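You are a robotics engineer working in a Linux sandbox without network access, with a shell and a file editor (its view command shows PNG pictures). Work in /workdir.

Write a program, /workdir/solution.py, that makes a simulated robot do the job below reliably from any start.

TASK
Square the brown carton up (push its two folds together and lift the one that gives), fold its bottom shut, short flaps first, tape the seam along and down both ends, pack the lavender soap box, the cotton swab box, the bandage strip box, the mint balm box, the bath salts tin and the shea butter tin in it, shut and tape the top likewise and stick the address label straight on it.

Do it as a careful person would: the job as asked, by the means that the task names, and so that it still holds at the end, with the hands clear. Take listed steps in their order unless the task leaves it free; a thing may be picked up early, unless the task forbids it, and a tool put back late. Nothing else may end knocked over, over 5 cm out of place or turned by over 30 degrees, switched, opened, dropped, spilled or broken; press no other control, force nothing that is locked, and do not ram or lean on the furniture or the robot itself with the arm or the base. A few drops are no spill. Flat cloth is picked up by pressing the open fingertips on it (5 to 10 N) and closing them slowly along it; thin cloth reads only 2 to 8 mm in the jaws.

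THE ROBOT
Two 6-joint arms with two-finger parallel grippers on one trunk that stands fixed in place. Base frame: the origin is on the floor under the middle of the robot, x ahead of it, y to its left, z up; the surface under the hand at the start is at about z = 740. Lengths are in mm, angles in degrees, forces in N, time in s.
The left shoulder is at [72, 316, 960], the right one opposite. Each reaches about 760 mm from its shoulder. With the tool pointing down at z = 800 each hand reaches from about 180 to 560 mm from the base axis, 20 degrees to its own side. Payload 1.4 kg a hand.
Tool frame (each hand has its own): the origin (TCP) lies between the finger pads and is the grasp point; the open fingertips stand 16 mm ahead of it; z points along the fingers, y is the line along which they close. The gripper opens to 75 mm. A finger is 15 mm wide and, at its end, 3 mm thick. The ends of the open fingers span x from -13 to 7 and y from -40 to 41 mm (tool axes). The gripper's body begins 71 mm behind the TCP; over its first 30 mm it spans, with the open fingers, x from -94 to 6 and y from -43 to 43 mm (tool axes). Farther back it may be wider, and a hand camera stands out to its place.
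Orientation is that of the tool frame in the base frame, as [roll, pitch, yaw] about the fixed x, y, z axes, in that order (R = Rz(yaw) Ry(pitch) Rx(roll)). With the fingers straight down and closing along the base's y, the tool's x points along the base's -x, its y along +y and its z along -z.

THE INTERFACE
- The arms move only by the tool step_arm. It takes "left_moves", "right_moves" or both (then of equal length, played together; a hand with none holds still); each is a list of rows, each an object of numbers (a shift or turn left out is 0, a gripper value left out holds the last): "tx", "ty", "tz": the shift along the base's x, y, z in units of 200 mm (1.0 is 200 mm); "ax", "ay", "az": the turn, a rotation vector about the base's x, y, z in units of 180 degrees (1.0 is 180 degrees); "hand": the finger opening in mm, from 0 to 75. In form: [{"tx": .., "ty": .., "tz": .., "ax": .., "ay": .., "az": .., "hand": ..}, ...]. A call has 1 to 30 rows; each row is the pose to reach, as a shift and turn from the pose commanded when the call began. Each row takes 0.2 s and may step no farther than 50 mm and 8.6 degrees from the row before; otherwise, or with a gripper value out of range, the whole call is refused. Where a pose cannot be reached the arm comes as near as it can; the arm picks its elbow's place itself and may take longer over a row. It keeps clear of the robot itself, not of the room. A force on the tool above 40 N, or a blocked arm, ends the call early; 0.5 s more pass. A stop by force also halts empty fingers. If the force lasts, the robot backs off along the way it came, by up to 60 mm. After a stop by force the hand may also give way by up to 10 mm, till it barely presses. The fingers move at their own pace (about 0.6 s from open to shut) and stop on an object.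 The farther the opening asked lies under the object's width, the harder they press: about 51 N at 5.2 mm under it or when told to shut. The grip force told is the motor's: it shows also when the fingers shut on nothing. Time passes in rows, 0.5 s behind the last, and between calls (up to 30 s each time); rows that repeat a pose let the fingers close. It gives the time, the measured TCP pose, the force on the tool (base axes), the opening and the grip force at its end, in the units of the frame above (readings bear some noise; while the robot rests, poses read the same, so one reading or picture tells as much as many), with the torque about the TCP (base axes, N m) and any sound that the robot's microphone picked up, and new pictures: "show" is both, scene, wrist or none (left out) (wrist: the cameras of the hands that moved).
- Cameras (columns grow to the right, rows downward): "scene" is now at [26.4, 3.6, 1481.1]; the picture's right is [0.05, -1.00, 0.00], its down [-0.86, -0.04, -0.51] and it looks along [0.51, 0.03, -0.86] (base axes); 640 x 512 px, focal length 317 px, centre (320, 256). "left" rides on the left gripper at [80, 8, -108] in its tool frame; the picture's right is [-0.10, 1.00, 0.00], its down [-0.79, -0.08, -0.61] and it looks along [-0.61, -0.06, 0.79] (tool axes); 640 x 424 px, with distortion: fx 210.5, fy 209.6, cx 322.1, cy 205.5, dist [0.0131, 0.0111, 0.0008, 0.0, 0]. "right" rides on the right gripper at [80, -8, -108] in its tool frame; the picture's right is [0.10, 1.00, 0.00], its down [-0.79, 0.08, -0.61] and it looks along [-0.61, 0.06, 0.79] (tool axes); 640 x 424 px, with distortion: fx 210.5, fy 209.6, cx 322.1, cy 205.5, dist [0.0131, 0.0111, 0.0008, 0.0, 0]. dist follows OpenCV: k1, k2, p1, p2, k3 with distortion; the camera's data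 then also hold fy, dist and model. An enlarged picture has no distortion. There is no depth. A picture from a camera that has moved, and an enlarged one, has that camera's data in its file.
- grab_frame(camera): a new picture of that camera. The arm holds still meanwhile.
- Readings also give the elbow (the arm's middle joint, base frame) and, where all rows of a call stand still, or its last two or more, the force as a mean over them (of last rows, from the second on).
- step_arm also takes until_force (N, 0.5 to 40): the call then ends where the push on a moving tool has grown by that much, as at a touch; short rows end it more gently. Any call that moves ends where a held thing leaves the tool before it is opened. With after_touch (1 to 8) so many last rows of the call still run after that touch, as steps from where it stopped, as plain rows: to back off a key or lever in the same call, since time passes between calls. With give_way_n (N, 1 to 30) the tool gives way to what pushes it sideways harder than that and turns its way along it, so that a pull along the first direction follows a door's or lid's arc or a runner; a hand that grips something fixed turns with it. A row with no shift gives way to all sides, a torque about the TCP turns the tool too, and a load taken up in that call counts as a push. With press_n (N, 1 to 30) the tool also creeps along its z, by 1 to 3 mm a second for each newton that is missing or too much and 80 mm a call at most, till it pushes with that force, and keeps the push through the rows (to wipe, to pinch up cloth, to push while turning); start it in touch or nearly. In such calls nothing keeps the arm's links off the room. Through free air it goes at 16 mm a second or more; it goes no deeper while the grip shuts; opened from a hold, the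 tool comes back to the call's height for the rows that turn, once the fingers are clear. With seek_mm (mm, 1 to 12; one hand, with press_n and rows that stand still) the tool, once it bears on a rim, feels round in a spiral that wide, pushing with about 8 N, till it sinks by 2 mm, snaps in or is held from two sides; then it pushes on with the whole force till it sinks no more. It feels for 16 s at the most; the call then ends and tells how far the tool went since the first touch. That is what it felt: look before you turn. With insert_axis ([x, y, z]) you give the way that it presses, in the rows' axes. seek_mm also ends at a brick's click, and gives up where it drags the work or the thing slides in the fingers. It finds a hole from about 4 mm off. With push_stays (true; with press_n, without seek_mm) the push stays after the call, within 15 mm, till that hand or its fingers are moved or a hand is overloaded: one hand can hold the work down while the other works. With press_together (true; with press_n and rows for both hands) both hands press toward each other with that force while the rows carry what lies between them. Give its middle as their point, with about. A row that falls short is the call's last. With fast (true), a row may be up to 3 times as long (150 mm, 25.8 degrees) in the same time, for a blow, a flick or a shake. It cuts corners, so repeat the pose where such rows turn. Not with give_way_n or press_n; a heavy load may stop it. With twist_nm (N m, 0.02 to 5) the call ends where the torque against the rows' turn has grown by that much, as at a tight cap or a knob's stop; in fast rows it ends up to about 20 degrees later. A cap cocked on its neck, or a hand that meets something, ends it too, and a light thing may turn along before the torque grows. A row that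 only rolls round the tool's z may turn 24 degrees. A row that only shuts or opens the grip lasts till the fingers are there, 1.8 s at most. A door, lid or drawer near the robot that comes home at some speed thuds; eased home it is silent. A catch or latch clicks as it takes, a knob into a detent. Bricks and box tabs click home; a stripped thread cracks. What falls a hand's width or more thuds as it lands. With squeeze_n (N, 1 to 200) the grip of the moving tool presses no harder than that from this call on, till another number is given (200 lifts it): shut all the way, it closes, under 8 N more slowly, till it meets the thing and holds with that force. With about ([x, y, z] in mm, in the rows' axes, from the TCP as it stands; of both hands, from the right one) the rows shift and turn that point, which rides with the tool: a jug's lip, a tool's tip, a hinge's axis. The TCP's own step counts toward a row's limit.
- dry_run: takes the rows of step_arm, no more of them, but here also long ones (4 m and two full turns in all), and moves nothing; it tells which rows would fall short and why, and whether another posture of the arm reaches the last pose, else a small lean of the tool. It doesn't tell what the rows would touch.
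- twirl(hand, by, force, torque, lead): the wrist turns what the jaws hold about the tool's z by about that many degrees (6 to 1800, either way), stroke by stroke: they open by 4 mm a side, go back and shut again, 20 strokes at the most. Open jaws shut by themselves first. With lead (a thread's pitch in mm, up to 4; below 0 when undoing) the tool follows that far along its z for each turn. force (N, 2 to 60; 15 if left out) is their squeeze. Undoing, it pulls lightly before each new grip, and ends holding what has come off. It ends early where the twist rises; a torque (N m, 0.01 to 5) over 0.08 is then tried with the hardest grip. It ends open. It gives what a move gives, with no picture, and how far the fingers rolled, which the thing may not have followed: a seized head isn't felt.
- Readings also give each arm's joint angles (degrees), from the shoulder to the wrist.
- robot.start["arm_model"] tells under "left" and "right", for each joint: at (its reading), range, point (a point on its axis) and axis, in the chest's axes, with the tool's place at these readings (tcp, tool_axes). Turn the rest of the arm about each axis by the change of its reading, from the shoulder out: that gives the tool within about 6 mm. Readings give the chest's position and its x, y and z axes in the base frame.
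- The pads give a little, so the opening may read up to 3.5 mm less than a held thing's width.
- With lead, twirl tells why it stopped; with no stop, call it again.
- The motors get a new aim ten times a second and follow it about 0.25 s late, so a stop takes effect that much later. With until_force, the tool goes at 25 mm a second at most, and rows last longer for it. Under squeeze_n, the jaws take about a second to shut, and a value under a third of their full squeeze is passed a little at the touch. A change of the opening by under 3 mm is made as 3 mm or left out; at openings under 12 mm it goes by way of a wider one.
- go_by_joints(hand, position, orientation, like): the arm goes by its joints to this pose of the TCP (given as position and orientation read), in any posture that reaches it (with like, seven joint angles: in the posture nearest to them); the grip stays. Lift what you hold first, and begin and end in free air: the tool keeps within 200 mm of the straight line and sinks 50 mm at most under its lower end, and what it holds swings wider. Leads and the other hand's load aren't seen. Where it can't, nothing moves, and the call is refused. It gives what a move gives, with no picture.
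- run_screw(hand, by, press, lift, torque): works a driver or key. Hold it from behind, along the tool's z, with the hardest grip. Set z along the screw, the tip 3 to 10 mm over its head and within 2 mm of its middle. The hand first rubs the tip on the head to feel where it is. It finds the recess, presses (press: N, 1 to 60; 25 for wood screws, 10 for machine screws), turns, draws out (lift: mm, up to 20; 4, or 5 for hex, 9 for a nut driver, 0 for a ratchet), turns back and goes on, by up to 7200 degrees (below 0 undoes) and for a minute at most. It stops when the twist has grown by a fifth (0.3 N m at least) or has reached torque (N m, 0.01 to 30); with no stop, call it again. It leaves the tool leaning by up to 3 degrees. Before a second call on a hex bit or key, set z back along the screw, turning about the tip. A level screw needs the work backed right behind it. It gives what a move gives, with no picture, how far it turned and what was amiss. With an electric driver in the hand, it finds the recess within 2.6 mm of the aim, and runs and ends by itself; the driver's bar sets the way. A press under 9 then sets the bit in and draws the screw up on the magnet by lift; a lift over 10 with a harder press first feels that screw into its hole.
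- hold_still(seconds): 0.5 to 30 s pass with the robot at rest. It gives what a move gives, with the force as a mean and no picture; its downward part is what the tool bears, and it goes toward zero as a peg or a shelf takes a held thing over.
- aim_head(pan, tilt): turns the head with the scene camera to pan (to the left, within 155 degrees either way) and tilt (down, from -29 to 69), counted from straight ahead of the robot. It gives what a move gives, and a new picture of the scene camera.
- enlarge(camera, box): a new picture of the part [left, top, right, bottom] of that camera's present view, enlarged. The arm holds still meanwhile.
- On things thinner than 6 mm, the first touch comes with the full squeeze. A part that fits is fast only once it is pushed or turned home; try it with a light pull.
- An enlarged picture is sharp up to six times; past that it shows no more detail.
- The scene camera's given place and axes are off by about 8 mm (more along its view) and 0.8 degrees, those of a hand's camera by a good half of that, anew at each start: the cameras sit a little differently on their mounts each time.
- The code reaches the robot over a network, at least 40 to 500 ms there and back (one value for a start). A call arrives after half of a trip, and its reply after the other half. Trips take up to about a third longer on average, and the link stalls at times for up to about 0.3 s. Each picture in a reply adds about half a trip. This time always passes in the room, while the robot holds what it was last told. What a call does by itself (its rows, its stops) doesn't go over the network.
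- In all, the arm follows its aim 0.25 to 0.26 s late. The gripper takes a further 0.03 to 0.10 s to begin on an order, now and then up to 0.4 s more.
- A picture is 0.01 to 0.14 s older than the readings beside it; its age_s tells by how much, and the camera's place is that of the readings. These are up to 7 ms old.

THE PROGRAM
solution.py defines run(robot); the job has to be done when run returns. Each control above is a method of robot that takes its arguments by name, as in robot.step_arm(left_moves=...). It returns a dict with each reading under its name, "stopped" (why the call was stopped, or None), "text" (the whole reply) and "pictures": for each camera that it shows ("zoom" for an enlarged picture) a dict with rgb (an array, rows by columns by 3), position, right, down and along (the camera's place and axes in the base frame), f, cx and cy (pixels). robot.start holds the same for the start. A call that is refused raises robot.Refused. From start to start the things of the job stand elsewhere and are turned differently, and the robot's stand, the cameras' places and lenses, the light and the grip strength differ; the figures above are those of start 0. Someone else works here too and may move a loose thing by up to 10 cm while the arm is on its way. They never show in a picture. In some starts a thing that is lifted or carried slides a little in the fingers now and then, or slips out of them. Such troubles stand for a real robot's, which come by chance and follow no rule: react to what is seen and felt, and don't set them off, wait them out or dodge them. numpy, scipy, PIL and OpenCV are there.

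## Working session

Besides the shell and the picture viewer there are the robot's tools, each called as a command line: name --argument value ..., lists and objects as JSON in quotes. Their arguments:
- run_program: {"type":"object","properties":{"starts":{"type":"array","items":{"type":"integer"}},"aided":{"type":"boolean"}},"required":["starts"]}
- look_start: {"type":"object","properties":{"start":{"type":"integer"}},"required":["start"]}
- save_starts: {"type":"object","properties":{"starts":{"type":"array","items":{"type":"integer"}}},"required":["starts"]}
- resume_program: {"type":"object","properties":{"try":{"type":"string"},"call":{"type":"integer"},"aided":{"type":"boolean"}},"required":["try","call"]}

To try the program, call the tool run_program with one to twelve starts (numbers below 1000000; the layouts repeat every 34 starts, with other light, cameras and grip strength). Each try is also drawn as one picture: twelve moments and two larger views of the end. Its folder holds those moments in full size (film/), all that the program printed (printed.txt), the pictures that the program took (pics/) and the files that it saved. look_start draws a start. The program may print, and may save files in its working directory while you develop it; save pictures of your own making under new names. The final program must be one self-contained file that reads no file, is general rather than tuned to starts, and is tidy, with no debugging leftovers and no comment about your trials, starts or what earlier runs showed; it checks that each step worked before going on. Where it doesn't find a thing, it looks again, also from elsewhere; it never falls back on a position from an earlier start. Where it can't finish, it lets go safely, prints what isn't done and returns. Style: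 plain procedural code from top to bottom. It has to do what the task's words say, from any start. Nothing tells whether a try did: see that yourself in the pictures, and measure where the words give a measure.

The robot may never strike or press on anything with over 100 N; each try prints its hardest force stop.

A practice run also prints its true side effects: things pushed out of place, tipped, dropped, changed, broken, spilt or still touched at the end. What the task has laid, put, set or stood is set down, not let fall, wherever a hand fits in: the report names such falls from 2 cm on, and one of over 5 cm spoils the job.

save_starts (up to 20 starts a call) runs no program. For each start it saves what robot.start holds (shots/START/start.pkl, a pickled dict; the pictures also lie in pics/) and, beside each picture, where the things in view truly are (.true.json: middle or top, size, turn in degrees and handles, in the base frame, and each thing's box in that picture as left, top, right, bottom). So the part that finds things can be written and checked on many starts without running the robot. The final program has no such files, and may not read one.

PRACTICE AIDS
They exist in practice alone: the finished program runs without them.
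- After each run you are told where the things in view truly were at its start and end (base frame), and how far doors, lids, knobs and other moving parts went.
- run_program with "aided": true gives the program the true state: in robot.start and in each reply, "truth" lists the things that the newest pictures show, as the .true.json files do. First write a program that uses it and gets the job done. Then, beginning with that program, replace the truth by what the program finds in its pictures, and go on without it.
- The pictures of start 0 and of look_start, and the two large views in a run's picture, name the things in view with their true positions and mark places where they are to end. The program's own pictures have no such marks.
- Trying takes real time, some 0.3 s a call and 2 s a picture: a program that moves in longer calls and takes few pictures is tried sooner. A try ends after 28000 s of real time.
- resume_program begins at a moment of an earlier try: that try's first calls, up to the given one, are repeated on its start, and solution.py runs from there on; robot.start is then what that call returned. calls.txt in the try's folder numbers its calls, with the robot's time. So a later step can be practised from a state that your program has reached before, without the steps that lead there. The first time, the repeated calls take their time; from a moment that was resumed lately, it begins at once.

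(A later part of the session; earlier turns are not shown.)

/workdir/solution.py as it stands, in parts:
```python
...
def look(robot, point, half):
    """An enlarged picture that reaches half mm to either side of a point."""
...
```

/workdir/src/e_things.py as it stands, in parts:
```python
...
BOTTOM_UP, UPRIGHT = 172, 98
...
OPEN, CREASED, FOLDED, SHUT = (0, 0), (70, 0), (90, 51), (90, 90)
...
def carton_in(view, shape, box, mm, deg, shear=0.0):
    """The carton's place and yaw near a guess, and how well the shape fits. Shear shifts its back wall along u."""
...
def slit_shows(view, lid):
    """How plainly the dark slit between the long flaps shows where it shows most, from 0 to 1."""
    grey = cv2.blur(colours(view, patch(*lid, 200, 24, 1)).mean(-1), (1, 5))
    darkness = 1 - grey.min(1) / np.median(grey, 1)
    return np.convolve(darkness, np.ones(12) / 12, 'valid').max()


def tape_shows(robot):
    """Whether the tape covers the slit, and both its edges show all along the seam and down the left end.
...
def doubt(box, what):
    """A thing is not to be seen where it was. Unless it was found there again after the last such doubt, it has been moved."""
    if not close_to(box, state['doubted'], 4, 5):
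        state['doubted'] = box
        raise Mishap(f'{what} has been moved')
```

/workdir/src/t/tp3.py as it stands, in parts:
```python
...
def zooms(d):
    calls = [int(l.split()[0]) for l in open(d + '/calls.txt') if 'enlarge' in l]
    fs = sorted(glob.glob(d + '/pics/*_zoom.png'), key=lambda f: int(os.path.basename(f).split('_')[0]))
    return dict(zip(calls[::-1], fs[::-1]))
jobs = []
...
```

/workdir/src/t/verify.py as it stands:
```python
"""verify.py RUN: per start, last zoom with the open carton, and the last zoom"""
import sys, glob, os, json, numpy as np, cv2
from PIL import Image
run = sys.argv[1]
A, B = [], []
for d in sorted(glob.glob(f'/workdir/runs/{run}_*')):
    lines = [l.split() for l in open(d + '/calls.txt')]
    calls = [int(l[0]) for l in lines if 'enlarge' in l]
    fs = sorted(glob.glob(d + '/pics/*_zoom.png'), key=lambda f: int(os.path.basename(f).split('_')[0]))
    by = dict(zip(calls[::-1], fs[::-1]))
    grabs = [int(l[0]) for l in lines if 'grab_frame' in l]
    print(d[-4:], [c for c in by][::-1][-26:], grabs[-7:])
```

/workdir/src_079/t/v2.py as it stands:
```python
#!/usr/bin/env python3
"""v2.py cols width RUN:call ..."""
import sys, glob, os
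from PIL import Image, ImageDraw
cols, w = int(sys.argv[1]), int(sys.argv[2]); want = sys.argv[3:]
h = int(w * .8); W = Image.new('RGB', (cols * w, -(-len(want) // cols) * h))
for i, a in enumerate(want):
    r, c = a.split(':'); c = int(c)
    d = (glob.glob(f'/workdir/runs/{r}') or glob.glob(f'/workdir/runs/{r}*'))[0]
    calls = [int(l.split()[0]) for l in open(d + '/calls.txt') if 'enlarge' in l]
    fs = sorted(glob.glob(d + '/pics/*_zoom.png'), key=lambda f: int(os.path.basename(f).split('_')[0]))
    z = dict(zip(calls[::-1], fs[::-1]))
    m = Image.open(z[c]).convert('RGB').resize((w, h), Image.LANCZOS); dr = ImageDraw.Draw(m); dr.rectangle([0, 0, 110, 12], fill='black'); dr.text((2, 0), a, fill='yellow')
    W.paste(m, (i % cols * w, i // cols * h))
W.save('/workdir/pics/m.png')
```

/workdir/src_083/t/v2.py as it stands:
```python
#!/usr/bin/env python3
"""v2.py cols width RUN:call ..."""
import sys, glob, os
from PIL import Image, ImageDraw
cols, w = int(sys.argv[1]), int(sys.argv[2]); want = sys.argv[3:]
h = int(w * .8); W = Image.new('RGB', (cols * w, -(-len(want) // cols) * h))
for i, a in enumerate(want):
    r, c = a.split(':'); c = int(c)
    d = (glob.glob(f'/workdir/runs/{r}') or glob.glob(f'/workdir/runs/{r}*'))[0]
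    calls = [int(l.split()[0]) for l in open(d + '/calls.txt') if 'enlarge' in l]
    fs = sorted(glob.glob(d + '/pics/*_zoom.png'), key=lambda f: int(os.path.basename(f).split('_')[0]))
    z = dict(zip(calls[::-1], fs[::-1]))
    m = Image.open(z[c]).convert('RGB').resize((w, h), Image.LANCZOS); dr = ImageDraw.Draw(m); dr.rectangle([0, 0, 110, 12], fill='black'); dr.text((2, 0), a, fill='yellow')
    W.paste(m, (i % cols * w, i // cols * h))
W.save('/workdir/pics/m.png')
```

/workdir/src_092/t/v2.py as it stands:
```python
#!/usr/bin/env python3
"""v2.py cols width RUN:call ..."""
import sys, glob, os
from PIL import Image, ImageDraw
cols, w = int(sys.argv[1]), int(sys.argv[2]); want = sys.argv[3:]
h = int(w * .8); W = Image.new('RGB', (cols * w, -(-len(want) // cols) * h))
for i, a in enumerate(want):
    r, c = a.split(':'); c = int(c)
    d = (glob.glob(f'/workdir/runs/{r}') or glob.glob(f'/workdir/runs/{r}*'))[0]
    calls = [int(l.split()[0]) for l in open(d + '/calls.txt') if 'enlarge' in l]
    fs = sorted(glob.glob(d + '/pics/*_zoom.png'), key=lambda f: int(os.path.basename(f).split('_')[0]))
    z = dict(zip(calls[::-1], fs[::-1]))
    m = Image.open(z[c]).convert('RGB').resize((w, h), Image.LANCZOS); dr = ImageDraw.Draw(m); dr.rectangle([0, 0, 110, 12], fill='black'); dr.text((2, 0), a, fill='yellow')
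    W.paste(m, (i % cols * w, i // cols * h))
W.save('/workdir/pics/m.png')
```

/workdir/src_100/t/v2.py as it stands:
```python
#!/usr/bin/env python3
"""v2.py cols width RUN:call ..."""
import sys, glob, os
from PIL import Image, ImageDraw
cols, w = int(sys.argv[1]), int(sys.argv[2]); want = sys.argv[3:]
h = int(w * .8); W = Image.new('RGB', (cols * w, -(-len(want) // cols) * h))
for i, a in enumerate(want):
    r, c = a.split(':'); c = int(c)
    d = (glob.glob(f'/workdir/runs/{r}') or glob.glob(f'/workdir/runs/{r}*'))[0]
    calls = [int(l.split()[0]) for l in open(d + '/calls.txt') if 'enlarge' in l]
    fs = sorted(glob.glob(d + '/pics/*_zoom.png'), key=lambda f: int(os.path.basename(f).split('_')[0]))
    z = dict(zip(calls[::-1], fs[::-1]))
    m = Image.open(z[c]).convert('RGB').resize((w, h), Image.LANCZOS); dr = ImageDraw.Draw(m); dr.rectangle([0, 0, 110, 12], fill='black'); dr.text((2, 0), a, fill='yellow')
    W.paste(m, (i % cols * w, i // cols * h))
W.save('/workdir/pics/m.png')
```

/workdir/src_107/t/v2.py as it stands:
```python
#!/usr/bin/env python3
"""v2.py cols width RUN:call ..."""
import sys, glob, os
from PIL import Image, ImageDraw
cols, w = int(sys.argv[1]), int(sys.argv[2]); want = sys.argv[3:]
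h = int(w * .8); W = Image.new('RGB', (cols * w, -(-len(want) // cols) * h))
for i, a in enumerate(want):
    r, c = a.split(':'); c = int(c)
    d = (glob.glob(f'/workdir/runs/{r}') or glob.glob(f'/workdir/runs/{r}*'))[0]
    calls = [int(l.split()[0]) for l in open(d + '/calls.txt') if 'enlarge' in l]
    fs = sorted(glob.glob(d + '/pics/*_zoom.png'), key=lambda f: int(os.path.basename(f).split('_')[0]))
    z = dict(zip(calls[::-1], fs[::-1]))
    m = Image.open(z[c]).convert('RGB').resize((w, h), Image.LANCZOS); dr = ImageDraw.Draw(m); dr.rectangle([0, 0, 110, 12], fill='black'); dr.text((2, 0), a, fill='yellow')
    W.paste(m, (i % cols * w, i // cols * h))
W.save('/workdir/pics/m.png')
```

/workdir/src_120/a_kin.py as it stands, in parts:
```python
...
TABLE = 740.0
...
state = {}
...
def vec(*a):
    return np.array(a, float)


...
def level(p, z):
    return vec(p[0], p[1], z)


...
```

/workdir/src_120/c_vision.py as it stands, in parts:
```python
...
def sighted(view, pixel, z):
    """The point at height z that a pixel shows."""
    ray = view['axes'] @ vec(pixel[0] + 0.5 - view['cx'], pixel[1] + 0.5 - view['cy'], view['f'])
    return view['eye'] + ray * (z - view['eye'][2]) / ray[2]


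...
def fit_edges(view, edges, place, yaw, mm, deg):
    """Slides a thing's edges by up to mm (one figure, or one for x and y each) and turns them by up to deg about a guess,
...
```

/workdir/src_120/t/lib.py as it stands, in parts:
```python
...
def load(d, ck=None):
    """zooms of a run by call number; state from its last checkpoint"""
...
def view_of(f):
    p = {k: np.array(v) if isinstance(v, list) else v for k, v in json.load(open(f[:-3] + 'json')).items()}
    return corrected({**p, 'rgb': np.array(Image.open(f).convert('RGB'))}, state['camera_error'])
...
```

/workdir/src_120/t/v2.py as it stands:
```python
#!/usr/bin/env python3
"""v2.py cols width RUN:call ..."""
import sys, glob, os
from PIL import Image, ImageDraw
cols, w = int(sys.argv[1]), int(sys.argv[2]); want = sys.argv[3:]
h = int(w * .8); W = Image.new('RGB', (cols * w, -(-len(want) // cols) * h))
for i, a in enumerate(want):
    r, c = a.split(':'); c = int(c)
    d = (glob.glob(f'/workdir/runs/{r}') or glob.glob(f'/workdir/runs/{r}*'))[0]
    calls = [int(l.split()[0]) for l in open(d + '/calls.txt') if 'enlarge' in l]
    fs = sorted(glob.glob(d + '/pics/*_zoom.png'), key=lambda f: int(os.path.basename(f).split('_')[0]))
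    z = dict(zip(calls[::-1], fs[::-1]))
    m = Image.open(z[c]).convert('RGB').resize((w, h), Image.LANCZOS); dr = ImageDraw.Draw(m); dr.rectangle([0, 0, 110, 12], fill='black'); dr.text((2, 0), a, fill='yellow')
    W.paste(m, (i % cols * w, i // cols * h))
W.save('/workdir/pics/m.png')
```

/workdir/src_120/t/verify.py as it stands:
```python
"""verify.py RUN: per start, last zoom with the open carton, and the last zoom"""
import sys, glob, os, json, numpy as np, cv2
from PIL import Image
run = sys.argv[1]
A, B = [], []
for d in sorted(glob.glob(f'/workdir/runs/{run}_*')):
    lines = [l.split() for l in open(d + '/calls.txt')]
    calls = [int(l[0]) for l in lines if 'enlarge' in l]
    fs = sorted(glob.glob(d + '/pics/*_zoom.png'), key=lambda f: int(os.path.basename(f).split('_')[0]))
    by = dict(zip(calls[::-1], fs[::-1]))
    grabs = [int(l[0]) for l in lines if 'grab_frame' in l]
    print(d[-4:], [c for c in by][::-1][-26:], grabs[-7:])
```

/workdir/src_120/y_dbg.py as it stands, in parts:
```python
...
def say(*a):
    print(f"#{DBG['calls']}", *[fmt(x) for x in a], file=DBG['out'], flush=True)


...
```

```bash
cd /workdir; cat src/t/tp3.py; grep -n "def tape_shows" -A75 src/e_things.py; grep -n "def slit_shows" -A40 src/e_things.py
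```

```text
exec(open('/workdir/src/t/lib.py').read())
import re
from multiprocessing import Pool
def zooms(d):
    calls = [int(l.split()[0]) for l in open(d + '/calls.txt') if 'enlarge' in l]
    fs = sorted(glob.glob(d + '/pics/*_zoom.png'), key=lambda f: int(os.path.basename(f).split('_')[0]))
    return dict(zip(calls[::-1], fs[::-1]))
jobs = []
for d in sorted(glob.glob('/workdir/runs/*')):
    if os.path.exists(d + '/log.txt'):
        if not glob.glob(d + '/ck*.pkl'): continue
        L = open(d + '/log.txt').read().splitlines()
        for i, l in enumerate(L):
            if '  tape [' in l:
                m = re.search(r'saw \((\d+), .*?\)\) \[(\S+) (\S+)\] (\S+)', L[i - 1])
                c = int(l.split()[0][1:])
                if m and c in zooms(d): jobs.append((d, c, zooms(d)[c], int(m[1]), (vec(float(m[2]), float(m[3]), TABLE), float(m[4]))))
    elif os.path.basename(d)[:3] in ('109', '120', '125', '126', '127', '128', '129'):
        z = zooms(d); lines = [l.split() for l in open(d + '/calls.txt')]
        grabs = [int(l[0]) for l in lines if 'grab_frame' in l]
        for g in grabs:
            nxt = sorted(c for c in z if c > g)
            if nxt and 44 <= nxt[0] - g <= 54 and not any(g < h < nxt[0] for h in grabs):
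                jobs.append((d, nxt[1], z[nxt[1]], BOTTOM_UP if g < 260 else UPRIGHT, None))
def one(job):
    d, c, f, h, box = job
    begin_state = dict(camera_error=np.zeros(6), gains=1); state.update(begin_state)
    if box is not None:
        state['camera_error'] = pickle.load(open(sorted(glob.glob(d + '/ck*.pkl'))[-1], 'rb'))['camera_error']
    view = view_of(f)
    if box is None:
        mid = sighted(view, vec(view['rgb'].shape[1] / 2, view['rgb'].shape[0] / 2), TABLE + h - 38)
        box, score = carton_in(view, (h, SHUT), (level(mid, TABLE), -38), 40, 14)
    top = TABLE + h + 2
    return slit_shows(view, (level(box[0], top), box[1])), os.path.basename(d), c
if __name__ == '__main__':
    with Pool(8) as p: out = p.map(one, jobs)
    out.sort(); print(len(out), [(round(float(a), 2), b, c) for a, b, c in out[-9:]], np.median([o[0] for o in out]))
178:def tape_shows(robot):
179-    """Whether the tape covers the slit, and both its edges show all along the seam and down the left end.
180-    Glare may make one stretch of them faint."""
181-    box, top = state['carton'], TABLE + state['shape'][0] + 2
182-    view = look(robot, level(box[0], top - 40), 200)
183-    slit = slit_shows(view, (level(box[0], top), box[1]))
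184-    stretches = [((along - 20, top), (along + 20, top)) for along in range(-88, 89, 44)] + [((-112, top - 14), (-112, top - 44))]
185-    scores = [fit_edges(view, [[(along, across, z) for along, z in ends] for across in (-24, 24)], *box, 5, 0)[2] for ends in stretches]
186-    say('  tape', 100 * np.array(scores), slit)  # dbg
187-    return slit < 0.25 and min(scores) > 0.15 and sorted(scores)[1] > 0.35
188-
189-
190-def doubt(box, what):
191-    """A thing is not to be seen where it was. Unless it was found there again after the last such doubt, it has been moved."""
192-    if not close_to(box, state['doubted'], 4, 5):
193-        state['doubted'] = box
194-        raise Mishap(f'{what} has been moved')
195-
196-
171:def slit_shows(view, lid):
172-    """How plainly the dark slit between the long flaps shows where it shows most, from 0 to 1."""
173-    grey = cv2.blur(colours(view, patch(*lid, 200, 24, 1)).mean(-1), (1, 5))
174-    darkness = 1 - grey.min(1) / np.median(grey, 1)
175-    return np.convolve(darkness, np.ones(12) / 12, 'valid').max()
176-
177-
178-def tape_shows(robot):
179-    """Whether the tape covers the slit, and both its edges show all along the seam and down the left end.
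180-    Glare may make one stretch of them faint."""
181-    box, top = state['carton'], TABLE + state['shape'][0] + 2
182-    view = look(robot, level(box[0], top - 40), 200)
183-    slit = slit_shows(view, (level(box[0], top), box[1]))
184-    stretches = [((along - 20, top), (along + 20, top)) for along in range(-88, 89, 44)] + [((-112, top - 14), (-112, top - 44))]
185-    scores = [fit_edges(view, [[(along, across, z) for along, z in ends] for across in (-24, 24)], *box, 5, 0)[2] for ends in stretches]
186-    say('  tape', 100 * np.array(scores), slit)  # dbg
187-    return slit < 0.25 and min(scores) > 0.15 and sorted(scores)[1] > 0.35
188-
189-
190-def doubt(box, what):
191-    """A thing is not to be seen where it was. Unless it was found there again after the last such doubt, it has been moved."""
192-    if not close_to(box, state['doubted'], 4, 5):
193-        state['doubted'] = box
194-        raise Mishap(f'{what} has been moved')
195-
196-
```

View /workdir/pics/m.png

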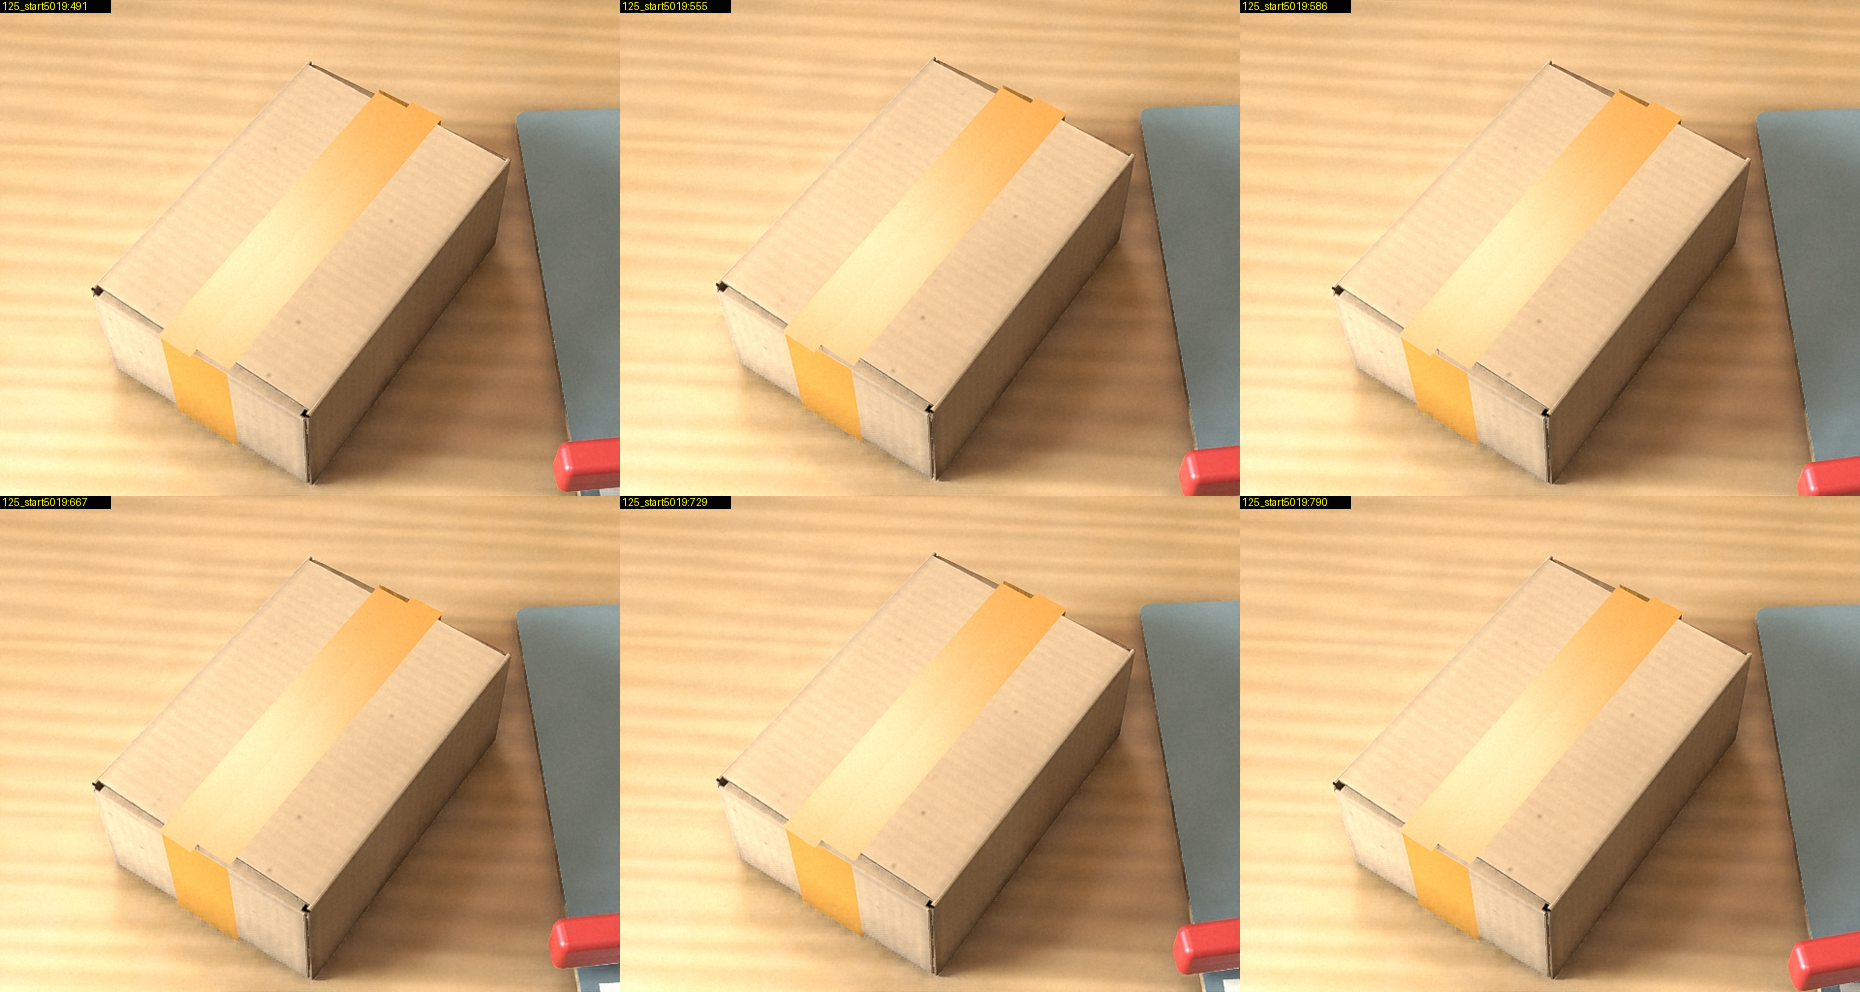

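```bash
cd /workdir; cat src/h_tape.py; cat src/z_run.py
```

```text
# ---------------------------------------------------------------- taping

# In the gun's axes: x from the handle to the head, z upward as it lies.
ROLLER, GUN_MIDDLE, GUN_WEIGHT = vec(235, -34, 0), vec(108, 16, 0), 4.2
HUB = np.array([edge for radius in (36, 52) for edge in circle(radius, 28, 77, -27)[3:9]])[..., [0, 2, 1]]


def gun_grip(flipped):
    """The right hand's pose on the handle in the gun's axes, the gun's head having sagged in the fingers as last seen.
    Flipped: with the hand's camera toward the gun's head, which is how it can tape."""
    return vec(52 if flipped else 25, 0, -4), rot(Y, -state['sag']) @ tool_axes(-Z, X if flipped else -X)


def gun_hold(origin, G, flipped, weight=GUN_WEIGHT, force=np.zeros(3)):
    """The command for the right hand on the gun's handle, under the gun's weight and a force on its roller."""
    place, R = gun_grip(flipped)
    target = origin + G @ place, G @ R
    return braced('right', target, [(origin + G @ GUN_MIDDLE, -weight * Z), (origin + G @ ROLLER, force)])


def over_gun(gun, flipped, height, weight=0):
    return gun_hold(gun[0] + height * Z, rot(Z, gun[1]), flipped, weight)


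def holds_gun():
    return 'flipped' in state and 16 < gap('right') < 28


def hub_place(robot):
    """Where the right hand's camera sees the tape roll, in the plane of the finger pads."""
    view = hand_view(robot, 'right', (np.zeros(3), rot(X, 90)))
    fit = max((fit_edges(view, HUB + side * Z, vec(0, -12), 0, vec(24, 32), 0) for side in (-4, 0, 4)), key=lambda fit: fit[2])
    say('  hub', fit[0][:2], fit[2])  # dbg
    return fit[0]


def check_gun(robot):
    """Makes sure that the gun is still held, and notes its sag: the roll's shift across the camera's slanting line of sight."""
    shift = hub_place(robot) - state['hub'] if state['flipped'] else np.zeros(3)
    if not holds_gun() or norm(shift) > 14:
        raise Mishap('the tape gun has slid in the fingers')
    state['sag'] = np.clip(np.degrees((1.1 * shift[0] - shift[1]) / 77), 0, 8)
    say('  sag', state['sag'])  # dbg


def take_gun(robot, flipped):
    gun, state['sag'] = state['gun'], 0
    move(robot, right=[over_gun(gun, flipped, 130), over_gun(gun, flipped, 55)], grips={'right': 56}, rest=1)
    if not handle_shows(look(robot, gun[0], 120), gun):
        doubt(gun, 'the tape gun')
    move(robot, right=over_gun(gun, flipped, 0), mm=12, rest=1)
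    grip(robot, 'right', 0, squeeze_n=200)
    state['flipped'] = flipped
    if not holds_gun():
        raise Mishap('the fingers have missed the handle')
    state.setdefault('gun home', gun)
    if flipped:
        state['hub'] = hub_place(robot)
    move(robot, right=[over_gun(gun, flipped, height, GUN_WEIGHT) for height in (3, 45)], mm=12, rest=1)
    check_gun(robot)


def lay_gun(robot):
    """Brings the gun over its place and lowers it in steps till the board bears it, for it may hang low in the fingers."""
    gun, flipped = state['gun'], state['flipped']
    if pose('right')[0][2] > gun[0][2] + 60:
        move(robot, right=over_gun(gun, flipped, 190 if flipped else 110, GUN_WEIGHT), mm=22, deg=5.5)
    for height in range(46, 3, -7):
        move(robot, right=over_gun(gun, flipped, height, GUN_WEIGHT), mm=16, rest=1)
        say('   lay', height, pose('right')[0][2] - gun[0][2] + 4 - height)  # dbg
        if pose('right')[0][2] > gun[0][2] + height + 4:
            break
    else:
        move(robot, right=over_gun(gun, flipped, 0), mm=8, rest=2)
    del state['flipped']
    grip(robot, 'right', 56)
    move(robot, right=over_gun(gun, flipped, 80), mm=20)
    park(robot, 'right')


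def turning_place():
    """Where the gun can lie crosswise on its board, so that the hand can take it the other way round."""
    label, yaw = state['label']
    return level(label + rot(Z, yaw) @ vec(-142, 143, 0), GUN_LEVEL), yaw - 90


def shift_gun(robot, place, mm, deg):
    """Looks for the gun and lays it on a place, unless it lies that near to it."""
    for _ in range(3):
        state['gun'] = find_gun(robot, *state['gun'])
        if close_to(state['gun'], place, mm, deg):
            return
        take_gun(robot, False)
        move(robot, right=over_gun(state['gun'], False, 110, GUN_WEIGHT), mm=15)
        state['gun'] = place
        lay_gun(robot)
    raise Trouble('the tape gun does not stay where it is laid')


def hold_flaps(robot, top):
    """The left hand's open fingertips press both long flaps shut, near their left end."""
    place, R = spot(top, -74), slant(30, top[1])
    move(robot, left=[tip_pose(place + h * Z, R) for h in (130, 60)], grips={'left': 58})
    move(robot, left=[pushing('left', place + h * Z, R, -f * Z) for h, f in ((35, 0), (20, 6), (5, 12))], mm=7)
    felt = bear_down(robot, 'left', place, R, 16)
    hands('holding', ['left']); see('holding')  # dbg
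    if felt[2] > place[2] + 12:
        raise Mishap('the flaps do not close')


def tape_seam(robot):
    """Rolls the tape up the right end, along the seam and down the left end, and tips the gun onto its blade.
    The roller feels for each face; the left hand holds the carton all the while."""
    top = lid_of(2)
    u, v = frame(top[1])
    axes, trim = np.column_stack([u, v, Z]), np.zeros(3)

    def roller():
        (p, R), (place, held) = pose('right'), gun_grip(True)
        return (p + R @ held.T @ (ROLLER - place) - top[0]) @ axes

    def command(along, above, lean, force_u=0, force_z=0):
        G = rot(v, -lean) @ np.column_stack([-Z, u, -v])
        return gun_hold(top[0] + axes @ (vec(along, 0, above) + trim) - G @ ROLLER, G, True, force=force_u * u + force_z * Z)

    def roll(*way, free=(0, 1, 0), mm=8):
        move(robot, right=[command(*w) for w in way], mm=mm, deg=3, rest=1)
        trim[:] = np.clip(trim + 0.7 * vec(*free) * (vec(way[-1][0], 0, way[-1][1]) - roller()), -15, 15)
        say('   roller', way[-1], roller(), trim)  # dbg
        return roller()

    def up_right_end():
        state['heard'] = ''
        roll((150, -56, 0), mm=15, free=(1, 1, 1))
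        roll((140, -56, 0), free=(1, 1, 1))
        wall = roll((122, -56, 0, 4))[0]
        wall = roll((wall, -56, 0, 7))[0]
        if abs(wall - 120) > 16:
            raise Mishap('the roller has missed the end of the carton')
        roll((wall, -15, 0, 7, -2))
        if 'rip' not in state['heard']:
            raise Mishap('the tape has not caught')
        for above in range(-6, 35, 5):
            along, _, face = roll((wall - 3, above, 0, 2.5, -2))
            if along < wall - 9:
                break
        along, _, face = roll((along, face - 3, 0, 2, 8))
        face = roll((along - 6, face, 0, 2, 9))[2]
        if abs(face - 9) > 16:
            raise Mishap('the roller has missed the top of the carton')
        return wall, face

    def along_seam(wall, face):
        roll((wall - 70, face, 0, 2, 9), free=(1, 1, 0))
        roll((wall - 114, face, 5, 2, 9), free=(1, 1, 0))
        move(robot, left=[up(pose('left'), h) for h in (0, 25)], mm=12)
        move(robot, left=[tip_pose(spot(top, -90, 60, 35), slant(45, -65)), tip_pose(aside + 12 * Z, R)], grips={'left': 0}, mm=20)
        move(robot, left=tip_pose(aside - 2 * Z, R), mm=6)
        aside[:] = bear_down(robot, 'left', aside, R, 20)
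        hands('aside'); see('aside', top[0], 180)  # dbg
        face = roll((-30, face, 20, 2, 9), (-60, face, 40, 2, 9), free=(1, 1, 0))[2]
        return wall / 2 - 186, roll((-85, face, 54, 2, 9), free=(1, 1, 0))[2]

    def down_left_end(end, face):
        roll((end + 26, face, 54, 2, 8), free=(1, 1, 0))
        for along in end + vec(20, 15, 10, 5, 0):
            if roll((along, face, 54, 1, 6))[2] < face - 8:
                break
        roll((end, face - 14, 54, 0, 2), (end - 2, face - 24, 54, 0, 1), free=(0, 1, 1))
        move(robot, left=pushing('left', aside, R, -20 * Z - 4 * u), mm=6)
        end = roll((end, face - 24, 54, -4, 1), free=(0, 1, 1))[0]
        roll((end, face - 24, 54, -7, 1))
        roll((end, face - 40, 54, -7, 2), (end, face - 70, 52, -7, 2))
        state['heard'] = ''
        for lean in (44, 37, 30, 23):
            roll((end, face - 70, lean, -5, 0))
            if 'snap' in state['heard']:
                break
    aside, R = spot(top, -40, 63), slant(55, -82)
    move(robot, right=over_gun(state['gun'], True, 190, GUN_WEIGHT), mm=15, rest=2)
    hold_flaps(robot, top)
    move(robot, right=[command(180, 90, 0), command(180, 20, 0)], mm=20, deg=5, rest=1)
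    try:
        check_gun(robot)
        down_left_end(*along_seam(*up_right_end()))
    finally:
        along, _, above = roller()
        clear, lean = np.clip(along + 50 * np.sign(along) * (above < 0), -180, 180), 35 * (along < -40)
        move(robot, right=command(clear, above + 10, lean), mm=8)
        move(robot, right=[command(clear, 50, lean), command(max(clear, -60), 70, 5)], mm=20, deg=5)
        move(robot, left=[up(pose('left'), h) for h in (0, 25)], mm=10)
        move(robot, left=[(pose('left')[0] + 90 * Z + 80 * Y, pose('left')[1]), PARK['left']])


def tape_once(robot):
    bring_to(robot, taping_place())
    shift_gun(robot, turning_place(), 30, 20)
    take_gun(robot, True)
    tape_seam(robot)
    lay_gun(robot)


# ---------------------------------------------------------------- the job

def let_go(robot):
    """Puts back what a hand still carries, opens the fingers a little and parks both hands."""
    for _ in range(3):
        try:
            if holds_item():
                set_down(robot, [up(state['taken from'], h) for h in (RIM + 30 - BOARD, 60, 2)])
            for hand in ('left',) if holds_gun() else SIDE:
                p, R = pose(hand)
                move(robot, **{hand: (p, R)}, mm=12, rest=3, grips={hand: gap(hand) + 12})
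                move(robot, **{hand: (p - 30 * R[:, 2], R)}, mm=12)
            park(robot, *('left',) if holds_gun() else SIDE)
            if holds_gun():
                lay_gun(robot)
            break
        except (Mishap, robot.Refused) as mishap:
            print(f'While letting go: {mishap}.')
    for key in ('flipped', 'taken from'):
        state.pop(key, None)


def attempt(robot, action, *details):
    """Whether an action has gone through without a mishap; after one, the hands are clear again."""
    try:
        action(robot, *details)
        return True
    except Mishap as mishap:
        print(f'Mishap: {mishap}.')
        say('MISHAP', mishap)  # dbg
        let_go(robot)
        return False


def reshape(robot, shape, action, *details):
    """Repeats an action on the carton till it shows the new shape."""
    for _ in range(5):
        before = state['shape']
        smooth = attempt(robot, action, *details)
        find_carton(robot, before, shape, mm=50 if smooth else 120, deg=16 if smooth else 32)
        say(creases())  # dbg
        if state['shape'] == shape:
            return
    raise Trouble('the carton does not take its shape')


def survey(robot):
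    look_wide(robot)
    label = find_label(robot, vec(500, -410), 140)
    state['label'] = label = find_label(robot, label[0], 20)
    state['gun'] = find_gun(robot, label[0] + vec(-120, 109, 0), 0)
    items = state['items'] = {name: find_item(robot, name, label[0] + vec(10, 805, 0), 220) for name in ITEMS}
    state['board'] = level(np.mean([box[0] for box in items.values()], 0), TABLE), items['cotton swab box'][1], (220, 260, BOARD - TABLE)
    state['carton'] = level(label[0] + vec(-20, 400, 0), TABLE), -90
    find_carton(robot, 'flat', mm=130, deg=28)


def square_up(robot):
    reshape(robot, 'tube', open_tube)


def stand_bottom_up(robot):
    reshape(robot, (BOTTOM_UP, OPEN), stand_up, closing_place())
    carry(robot, closing_place(), 25, 8)


def fold_shut(robot):
    height = state['shape'][0]
    reshape(robot, (height, CREASED), crease_short_flaps)
    reshape(robot, (height, FOLDED), fold_long_flaps)


def tape(robot):
    height = state['shape'][0]
    for _ in range(6):
        attempt(robot, tape_once)
        find_carton(robot, (height, FOLDED), (height, SHUT))
        if state['shape'] == (height, SHUT) and tape_shows(robot):
            return
    raise Trouble('the tape does not hold')


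def turn_upright(robot):
    place, yaw = packing_place()
    reshape(robot, 'one end shut', tip_over)
    reshape(robot, (UPRIGHT, OPEN), stand_up, (place, max(yaw, -120)))
    carry(robot, packing_place())


def pack(robot):
    items = state['items'] = {name: find_item(robot, name, state['board'][0], 170) for name in ITEMS}
    places = [a[0] + t * (b[0] - a[0]) for a, b in permutations(items.values(), 2) for t in (0, 1 / 3)]
    state['places'] = sorted(np.unique(places, axis=0), key=lambda place: norm(place - arm_base('left', AS_READ)[0]))
    state.update(slots={kind: list(slots) for kind, slots in SLOTS.items()}, jumbled=False, item=None)
    for _ in range(24):
        attempt(robot, pack_next)
        find_carton(robot, mm=30, deg=10)
        if state['item'] in items:
            attempt(robot, find_again, state['item'])
        inside()  # dbg
        if not items:
            lies_inside(robot, 'mint balm box')  # dbg
            return
    raise Trouble('the ' + ', the '.join(items) + ' could not be packed')


def put_gun_back(robot):
    if not any(attempt(robot, shift_gun, state['gun home'], 20, 12) for _ in range(4)):
        raise Trouble('the tape gun does not stay in the hand')


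def label_carton(robot):
    if not any(attempt(robot, stick_label) for _ in range(3)):
        raise Trouble('the label does not stay in the hand')


JOB = (('calibrating', calibrate), ('finding the things', survey), ('squaring the carton up', square_up),
       ('standing it bottom up', stand_bottom_up), ('folding the bottom shut', fold_shut), ('taping the bottom', tape),
       ('turning it upright', turn_upright), ('packing', pack), ('bringing it back', lambda robot: carry(robot, closing_place())),
       ('folding the top shut', fold_shut), ('taping the top', tape), ('putting the tape gun back', put_gun_back),
       ('sticking the label on', label_carton))


def run(robot):
    robot = harness(robot)  # dbg
    begin(robot)
    for number, (name, step) in enumerate(JOB):
        if skipped(number, name): continue  # dbg
        try:
            step(robot)
        except (Trouble, robot.Refused) as trouble:
            let_go(robot)
            print(f'Stopped at {name}: {trouble}. Not done: {", ".join(name for name, _ in JOB[number:])}.')
            say('STOPPED', trouble)  # dbg
            break
    else: skipped(len(JOB), 'end')  # dbg
    finished()  # dbg
```

```bash
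cd /workdir; grep -n "def fit_edges" -B30 -A40 src/*.py | cut -d- -f3- | head -120; cat > src/t/tp4.py <<'EOF'
src = open('/workdir/src/t/tp3.py').read().split("def one(job)")[0]
exec(src)
for c in (555, 586, 667, 729, 790):
    d = glob.glob('/workdir/runs/125_start5019')[0]
    if not any(j[0] == d and j[1] == c for j in jobs): jobs.append((d, c, zooms(d)[c], UPRIGHT, None))
def one(job):
    d, c, f, h, box = job
    state.update(dict(camera_error=np.zeros(6), gains=1))
    if box is not None:
        state['camera_error'] = pickle.load(open(sorted(glob.glob(d + '/ck*.pkl'))[-1], 'rb'))['camera_error']
    view = view_of(f)
    if box is None:
        mid = sighted(view, vec(view['rgb'].shape[1] / 2, view['rgb'].shape[0] / 2), TABLE + h - 38)
        box, score = carton_in(view, (h, SHUT), (level(mid, TABLE), -38), 40, 14)
    top = TABLE + h + 2
    stretches = [((along - 20, top), (along + 20, top)) for along in range(-88, 89, 44)] + [((-112, top - 14), (-112, top - 44))]
    scores = [fit_edges(view, [[(along, across, z) for along, z in ends] for across in (-24, 24)], *box[:2], 5, 0)[2] for ends in stretches]
    return os.path.basename(d), c, f, h, box, np.round(scores, 2), round(slit_shows(view, (level(box[0], top), box[1])), 2), state['camera_error']
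if __name__ == '__main__':
    with Pool(8) as p: out = p.map(one, jobs)
    pickle.dump(out, open('/workdir/tp4.pkl', 'wb'))
    out.sort(key=lambda o: sorted(o[5])[1])
    print(len(out))
    for o in out[:25]: print(o[0], o[1], o[5], o[6])
    print('lowest tail'); out.sort(key=lambda o: o[5][-1])
    for o in out[:10]: print(o[0], o[1], o[5], o[6])
    print('highest slit'); out.sort(key=lambda o: -o[6])
    for o in out[:10]: print(o[0], o[1], o[5], o[6])
EOF
python3 src/t/tp4.py
```

```text
    u, v = frame(yaw)
    a, b = (np.arange(-size / 2, size / 2 + 0.01, step) for size in (length, width))
    return centre + a[:, None, None] * u + b[None, :, None] * v


def ring(*corners):
    return list(zip(corners, corners[1:] + corners[:1]))


def rectangle(length, width, z, along=0.0, across=0.0):
    return ring(*[(along + a * length / 2, across + b * width / 2, z) for a, b in ((-1, -1), (1, -1), (1, 1), (-1, 1))])


def circle(radius, z, along=0.0, across=0.0):
    return ring(*[(along + 1.02 * radius * cs(a)[0], across + 1.02 * radius * cs(a)[1], z) for a in range(0, 360, 30)])


def edge_scores(view, image, pieces, places, yaw, reach):
    """For each place of a thing, how clearly the picture shows its edges there, from 0 to 1."""
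    points = pieces @ rot(Z, yaw).T
    ends = project(view, points[:, [0, -1]] + places.mean(0))
    across = (ends[:, 1] - ends[:, 0])[:, ::-1] * vec(1, -1)
    across *= reach / np.linalg.norm(across, axis=1, keepdims=True)
    pixels = project(view, places[:, None, None] + points)
    sides = [cv2.remap(image, (pixels + s * across[:, None]).reshape(len(places), -1, 2).astype('f4'), None,
                       cv2.INTER_LINEAR, borderMode=cv2.BORDER_REPLICATE) for s in (-1, 1)]
    contrast = np.linalg.norm((sides[0] - sides[1]).reshape(*pixels.shape[:3], 3).mean(2), axis=2)
    return (contrast / (contrast + 0.15)).mean(1)


src/c_vision.py:91:def fit_edges(view, edges, place, yaw, mm, deg):
    """Slides a thing's edges by up to mm (one figure, or one for x and y each) and turns them by up to deg about a guess,
    till they lie on those in the picture. Gives place, yaw and score."""
    pieces = []
    for a, b in np.array(edges, float):
        n = int(np.ceil(norm(b - a) / 45))
        pieces += list(np.linspace(a, b, 6 * n + 2)[1:-1].reshape(n, 6, 3))
    pieces, place, mm = np.array(pieces), level(place, 0), mm * np.ones(2)
    per_mm, scale = np.degrees(1 / np.linalg.norm(pieces[..., :2], axis=2).max()), px_per_mm(view, place + pieces.mean((0, 1)))
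    picture, best = np.log(view['rgb'].astype('f4') + 12), [(0, place, yaw)]
    for step, keep in ((4, 5), (1.4, 2), (0.5, 1)):
        blur = max(0.8, 0.45 * step * scale)
        image, found = cv2.GaussianBlur(picture, (0, 0), blur), []
        grid = np.stack(np.meshgrid(*[step * np.arange(-n, n + 1) for n in np.ceil(mm / step - 0.2)], 0), -1).reshape(-1, 3)
        for _, p, a in best:
            for turn in np.linspace(-deg, deg, 2 * int(deg / step / per_mm + 0.9) + 1):
                scores = edge_scores(view, image, pieces, p + grid, a + turn, 1.5 * blur)
                found += [(float(scores[i]), p + grid[i], a + turn) for i in np.argsort(-scores)[:12]]
        best = []
        for f in sorted(found, key=lambda f: -f[0]):
            if len(best) < keep and all(norm(f[1] - b[1]) + abs(f[2] - b[2]) / per_mm > 2.5 * step for b in best):
                best.append(f)
        mm, deg = step * (mm > 0), step * per_mm * (deg > 0)
    return best[0][1], best[0][2], best[0][0]


144
100_start147 510 [0.16 0.06 0.07 0.34 0.51 0.69] 0.72
125_start5019 586 [0.28 0.33 0.28 0.55 0.66 0.66] 0.02
125_start5019 491 [0.29 0.34 0.28 0.57 0.66 0.65] 0.02
125_start5019 555 [0.29 0.35 0.29 0.58 0.67 0.65] 0.02
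125_start5019 729 [0.29 0.34 0.28 0.58 0.67 0.66] 0.02
125_start5019 790 [0.29 0.34 0.29 0.55 0.67 0.64] 0.02
125_start5019 667 [0.3  0.35 0.27 0.58 0.67 0.55] 0.02
120_start5006 226 [0.56 0.45 0.36 0.52 0.6  0.73] 0.04
125_start5018 449 [0.6  0.56 0.44 0.46 0.6  0.75] 0.03
125_start5019 244 [0.5  0.46 0.39 0.56 0.68 0.73] 0.02
086_start16 223 [0.74 0.66 0.47 0.47 0.59 0.66] 0.03
120_start5009 227 [0.76 0.7  0.63 0.46 0.48 0.74] 0.03
107_start167 248 [0.63 0.48 0.5  0.62 0.7  0.72] 0.03
120_start5006 457 [0.56 0.5  0.31 0.53 0.6  0.63] 0.04
120_start5009 453 [0.73 0.7  0.67 0.5  0.44 0.74] 0.03
125_start5017 234 [0.7  0.73 0.68 0.49 0.5  0.57] 0.04
125_start5014 489 [0.67 0.63 0.49 0.51 0.61 0.74] 0.03
106_start145 248 [0.72 0.63 0.51 0.52 0.65 0.69] 0.03
107_start165 247 [0.75 0.69 0.61 0.46 0.52 0.69] 0.03
118_start3108 254 [0.69 0.62 0.52 0.45 0.6  0.68] 0.03
107_start163 524 [0.54 0.53 0.41 0.62 0.68 0.75] 0.03
120_start5010 226 [0.79 0.73 0.68 0.48 0.53 0.69] 0.03
087_start1 224 [0.76 0.71 0.63 0.45 0.54 0.65] 0.03
106_start145 538 [0.69 0.64 0.54 0.48 0.64 0.72] 0.03
106_start150 587 [0.62 0.59 0.54 0.29 0.58 0.68] 0.02
lowest tail
125_start5019 667 [0.3  0.35 0.27 0.58 0.67 0.55] 0.02
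125_start5017 234 [0.7  0.73 0.68 0.49 0.5  0.57] 0.04
125_start5020 225 [0.79 0.76 0.69 0.51 0.6  0.57] 0.04
092_start121 224 [0.8  0.81 0.8  0.72 0.56 0.58] 0.04
109_start2011 227 [0.81 0.76 0.67 0.47 0.59 0.6 ] 0.03
092_start108 224 [0.76 0.72 0.7  0.53 0.65 0.6 ] 0.02
125_start5011 227 [0.77 0.76 0.73 0.61 0.58 0.6 ] 0.03
086_start0 222 [0.8  0.75 0.67 0.46 0.62 0.62] 0.03
120_start5006 457 [0.56 0.5  0.31 0.53 0.6  0.63] 0.04
100_start149 234 [0.79 0.78 0.74 0.56 0.57 0.63] 0.03
highest slit
107_start161 247 [0.77 0.73 0.72 0.53 0.65 0.64] 0.83
100_start147 510 [0.16 0.06 0.07 0.34 0.51 0.69] 0.72
086_start21 458 [0.76 0.71 0.72 0.56 0.59 0.72] 0.71
120_start5001 540 [0.72 0.63 0.61 0.49 0.6  0.73] 0.57
107_start158 247 [0.8  0.77 0.71 0.51 0.6  0.64] 0.05
106_start153 248 [0.75 0.66 0.51 0.63 0.7  0.71] 0.05
125_start5017 234 [0.7  0.73 0.68 0.49 0.5  0.57] 0.04
125_start5020 225 [0.79 0.76 0.69 0.51 0.6  0.57] 0.04
092_start121 224 [0.8  0.81 0.8  0.72 0.56 0.58] 0.04
120_start5006 457 [0.56 0.5  0.31 0.53 0.6  0.63] 0.04
```

```bash
cd /workdir; cp -r src src_125; python3 - <<'EOF'
p='/workdir/src/e_things.py'
s=open(p).read()
a=s.index('def tape_shows(robot):'); b=s.index('def doubt(box, what):')
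s=s[:a]+'''def tape_shows(robot):
    """Whether the tape covers the slit all along, and its edges show down the left end, where it is laid last."""
    box, top = state['carton'], TABLE + state['shape'][0] + 2
    view = look(robot, level(box[0], top - 40), 200)
    slit = slit_shows(view, (level(box[0], top), box[1]))
    tail = fit_edges(view, [[(-112, across, top - 14), (-112, across, top - 44)] for across in (-24, 24)], *box, 5, 0)[2]
    say('  tape', 100 * np.array([tail]), slit)  # dbg
    return slit < 0.25 and tail > 0.25


'''+s[b:]
open(p,'w').write(s)
EOF
python3 src/mk.py final; diff solution.py final_125.py; python3 src/t/verify.py 125
```

```text
736c736,737
<     """Whether the tape covers the slit all along, and its edges show down the left end, where it is laid last."""
---
>     """Whether the tape covers the slit, and both its edges show all along the seam and down the left end.
>     Glare may make one stretch of them faint."""
740,741c741,743
<     tail = fit_edges(view, [[(-112, across, top - 14), (-112, across, top - 44)] for across in (-24, 24)], *box, 5, 0)[2]
<     return slit < 0.25 and tail > 0.25
---
>     stretches = [((along - 20, top), (along + 20, top)) for along in range(-88, 89, 44)] + [((-112, top - 14), (-112, top - 44))]
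>     scores = [fit_edges(view, [[(along, across, z) for along, z in ends] for across in (-24, 24)], *box, 5, 0)[2] for ends in stretches]
>     return slit < 0.25 and min(scores) > 0.15 and sorted(scores)[1] > 0.35
5011 [310, 320, 322, 332, 334, 344, 352, 362, 388, 394, 395, 397, 457, 458, 459, 461, 478, 479, 485, 486, 488, 493, 494, 497, 524, 525] [168, 170, 177, 400, 402, 409]
5012 [386, 388, 394, 395, 397, 407, 415, 425, 451, 457, 458, 460, 518, 519, 520, 522, 539, 540, 546, 547, 549, 554, 555, 558, 585, 586] [188, 201, 203, 210, 463, 465, 472]
5013 [310, 320, 322, 332, 334, 345, 353, 363, 389, 395, 396, 398, 457, 458, 459, 461, 478, 479, 485, 486, 488, 493, 494, 497, 524, 525] [168, 170, 177, 401, 403, 410]
5014 [352, 354, 363, 364, 366, 376, 384, 394, 420, 426, 427, 429, 488, 489, 490, 492, 509, 510, 516, 517, 519, 524, 525, 528, 555, 556] [168, 170, 177, 432, 434, 441]
5015 [305, 315, 317, 328, 330, 341, 349, 359, 385, 391, 392, 394, 454, 455, 456, 458, 475, 476, 482, 483, 485, 490, 491, 494, 521, 522] [168, 170, 177, 397, 399, 406]
5016 [334, 335, 337, 347, 349, 359, 367, 377, 403, 409, 410, 412, 471, 472, 473, 475, 492, 493, 499, 500, 502, 507, 508, 511, 538, 539] [168, 170, 177, 415, 417, 424]
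5017 [317, 327, 329, 339, 341, 351, 359, 369, 395, 401, 402, 404, 463, 464, 465, 467, 484, 485, 491, 492, 494, 499, 500, 503, 530, 531] [175, 177, 184, 407, 409, 416]
5018 [301, 311, 313, 323, 325, 336, 344, 354, 380, 386, 387, 389, 448, 449, 450, 452, 469, 470, 476, 477, 479, 484, 485, 488, 515, 516] [168, 170, 177, 392, 394, 401]
5019 [428, 430, 490, 491, 492, 494, 554, 555, 556, 558, 585, 586, 587, 589, 606, 608, 666, 667, 668, 670, 728, 729, 730, 732, 789, 790] [620, 673, 675, 682, 735, 737, 744]
5020 [312, 314, 325, 333, 335, 345, 353, 363, 389, 395, 396, 398, 457, 458, 459, 461, 478, 479, 485, 486, 488, 493, 494, 497, 524, 525] [168, 170, 177, 401, 403, 410]
```

```bash
cd /workdir; python3 src/t/v2.py 3 620 125_start5011:352 125_start5012:415 125_start5013:353 125_start5014:384 125_start5015:349 125_start5016:367 125_start5017:359 125_start5018:344 125_start5020:353; cp pics/m.png pics/m1.png; python3 src/t/v2.py 3 620 125_start5011:524 125_start5012:585 125_start5013:524 125_start5014:555 125_start5015:521 125_start5016:538 125_start5017:530 125_start5018:515 125_start5020:524; cp pics/m.png pics/m2.png
```

```text
(no output)
```

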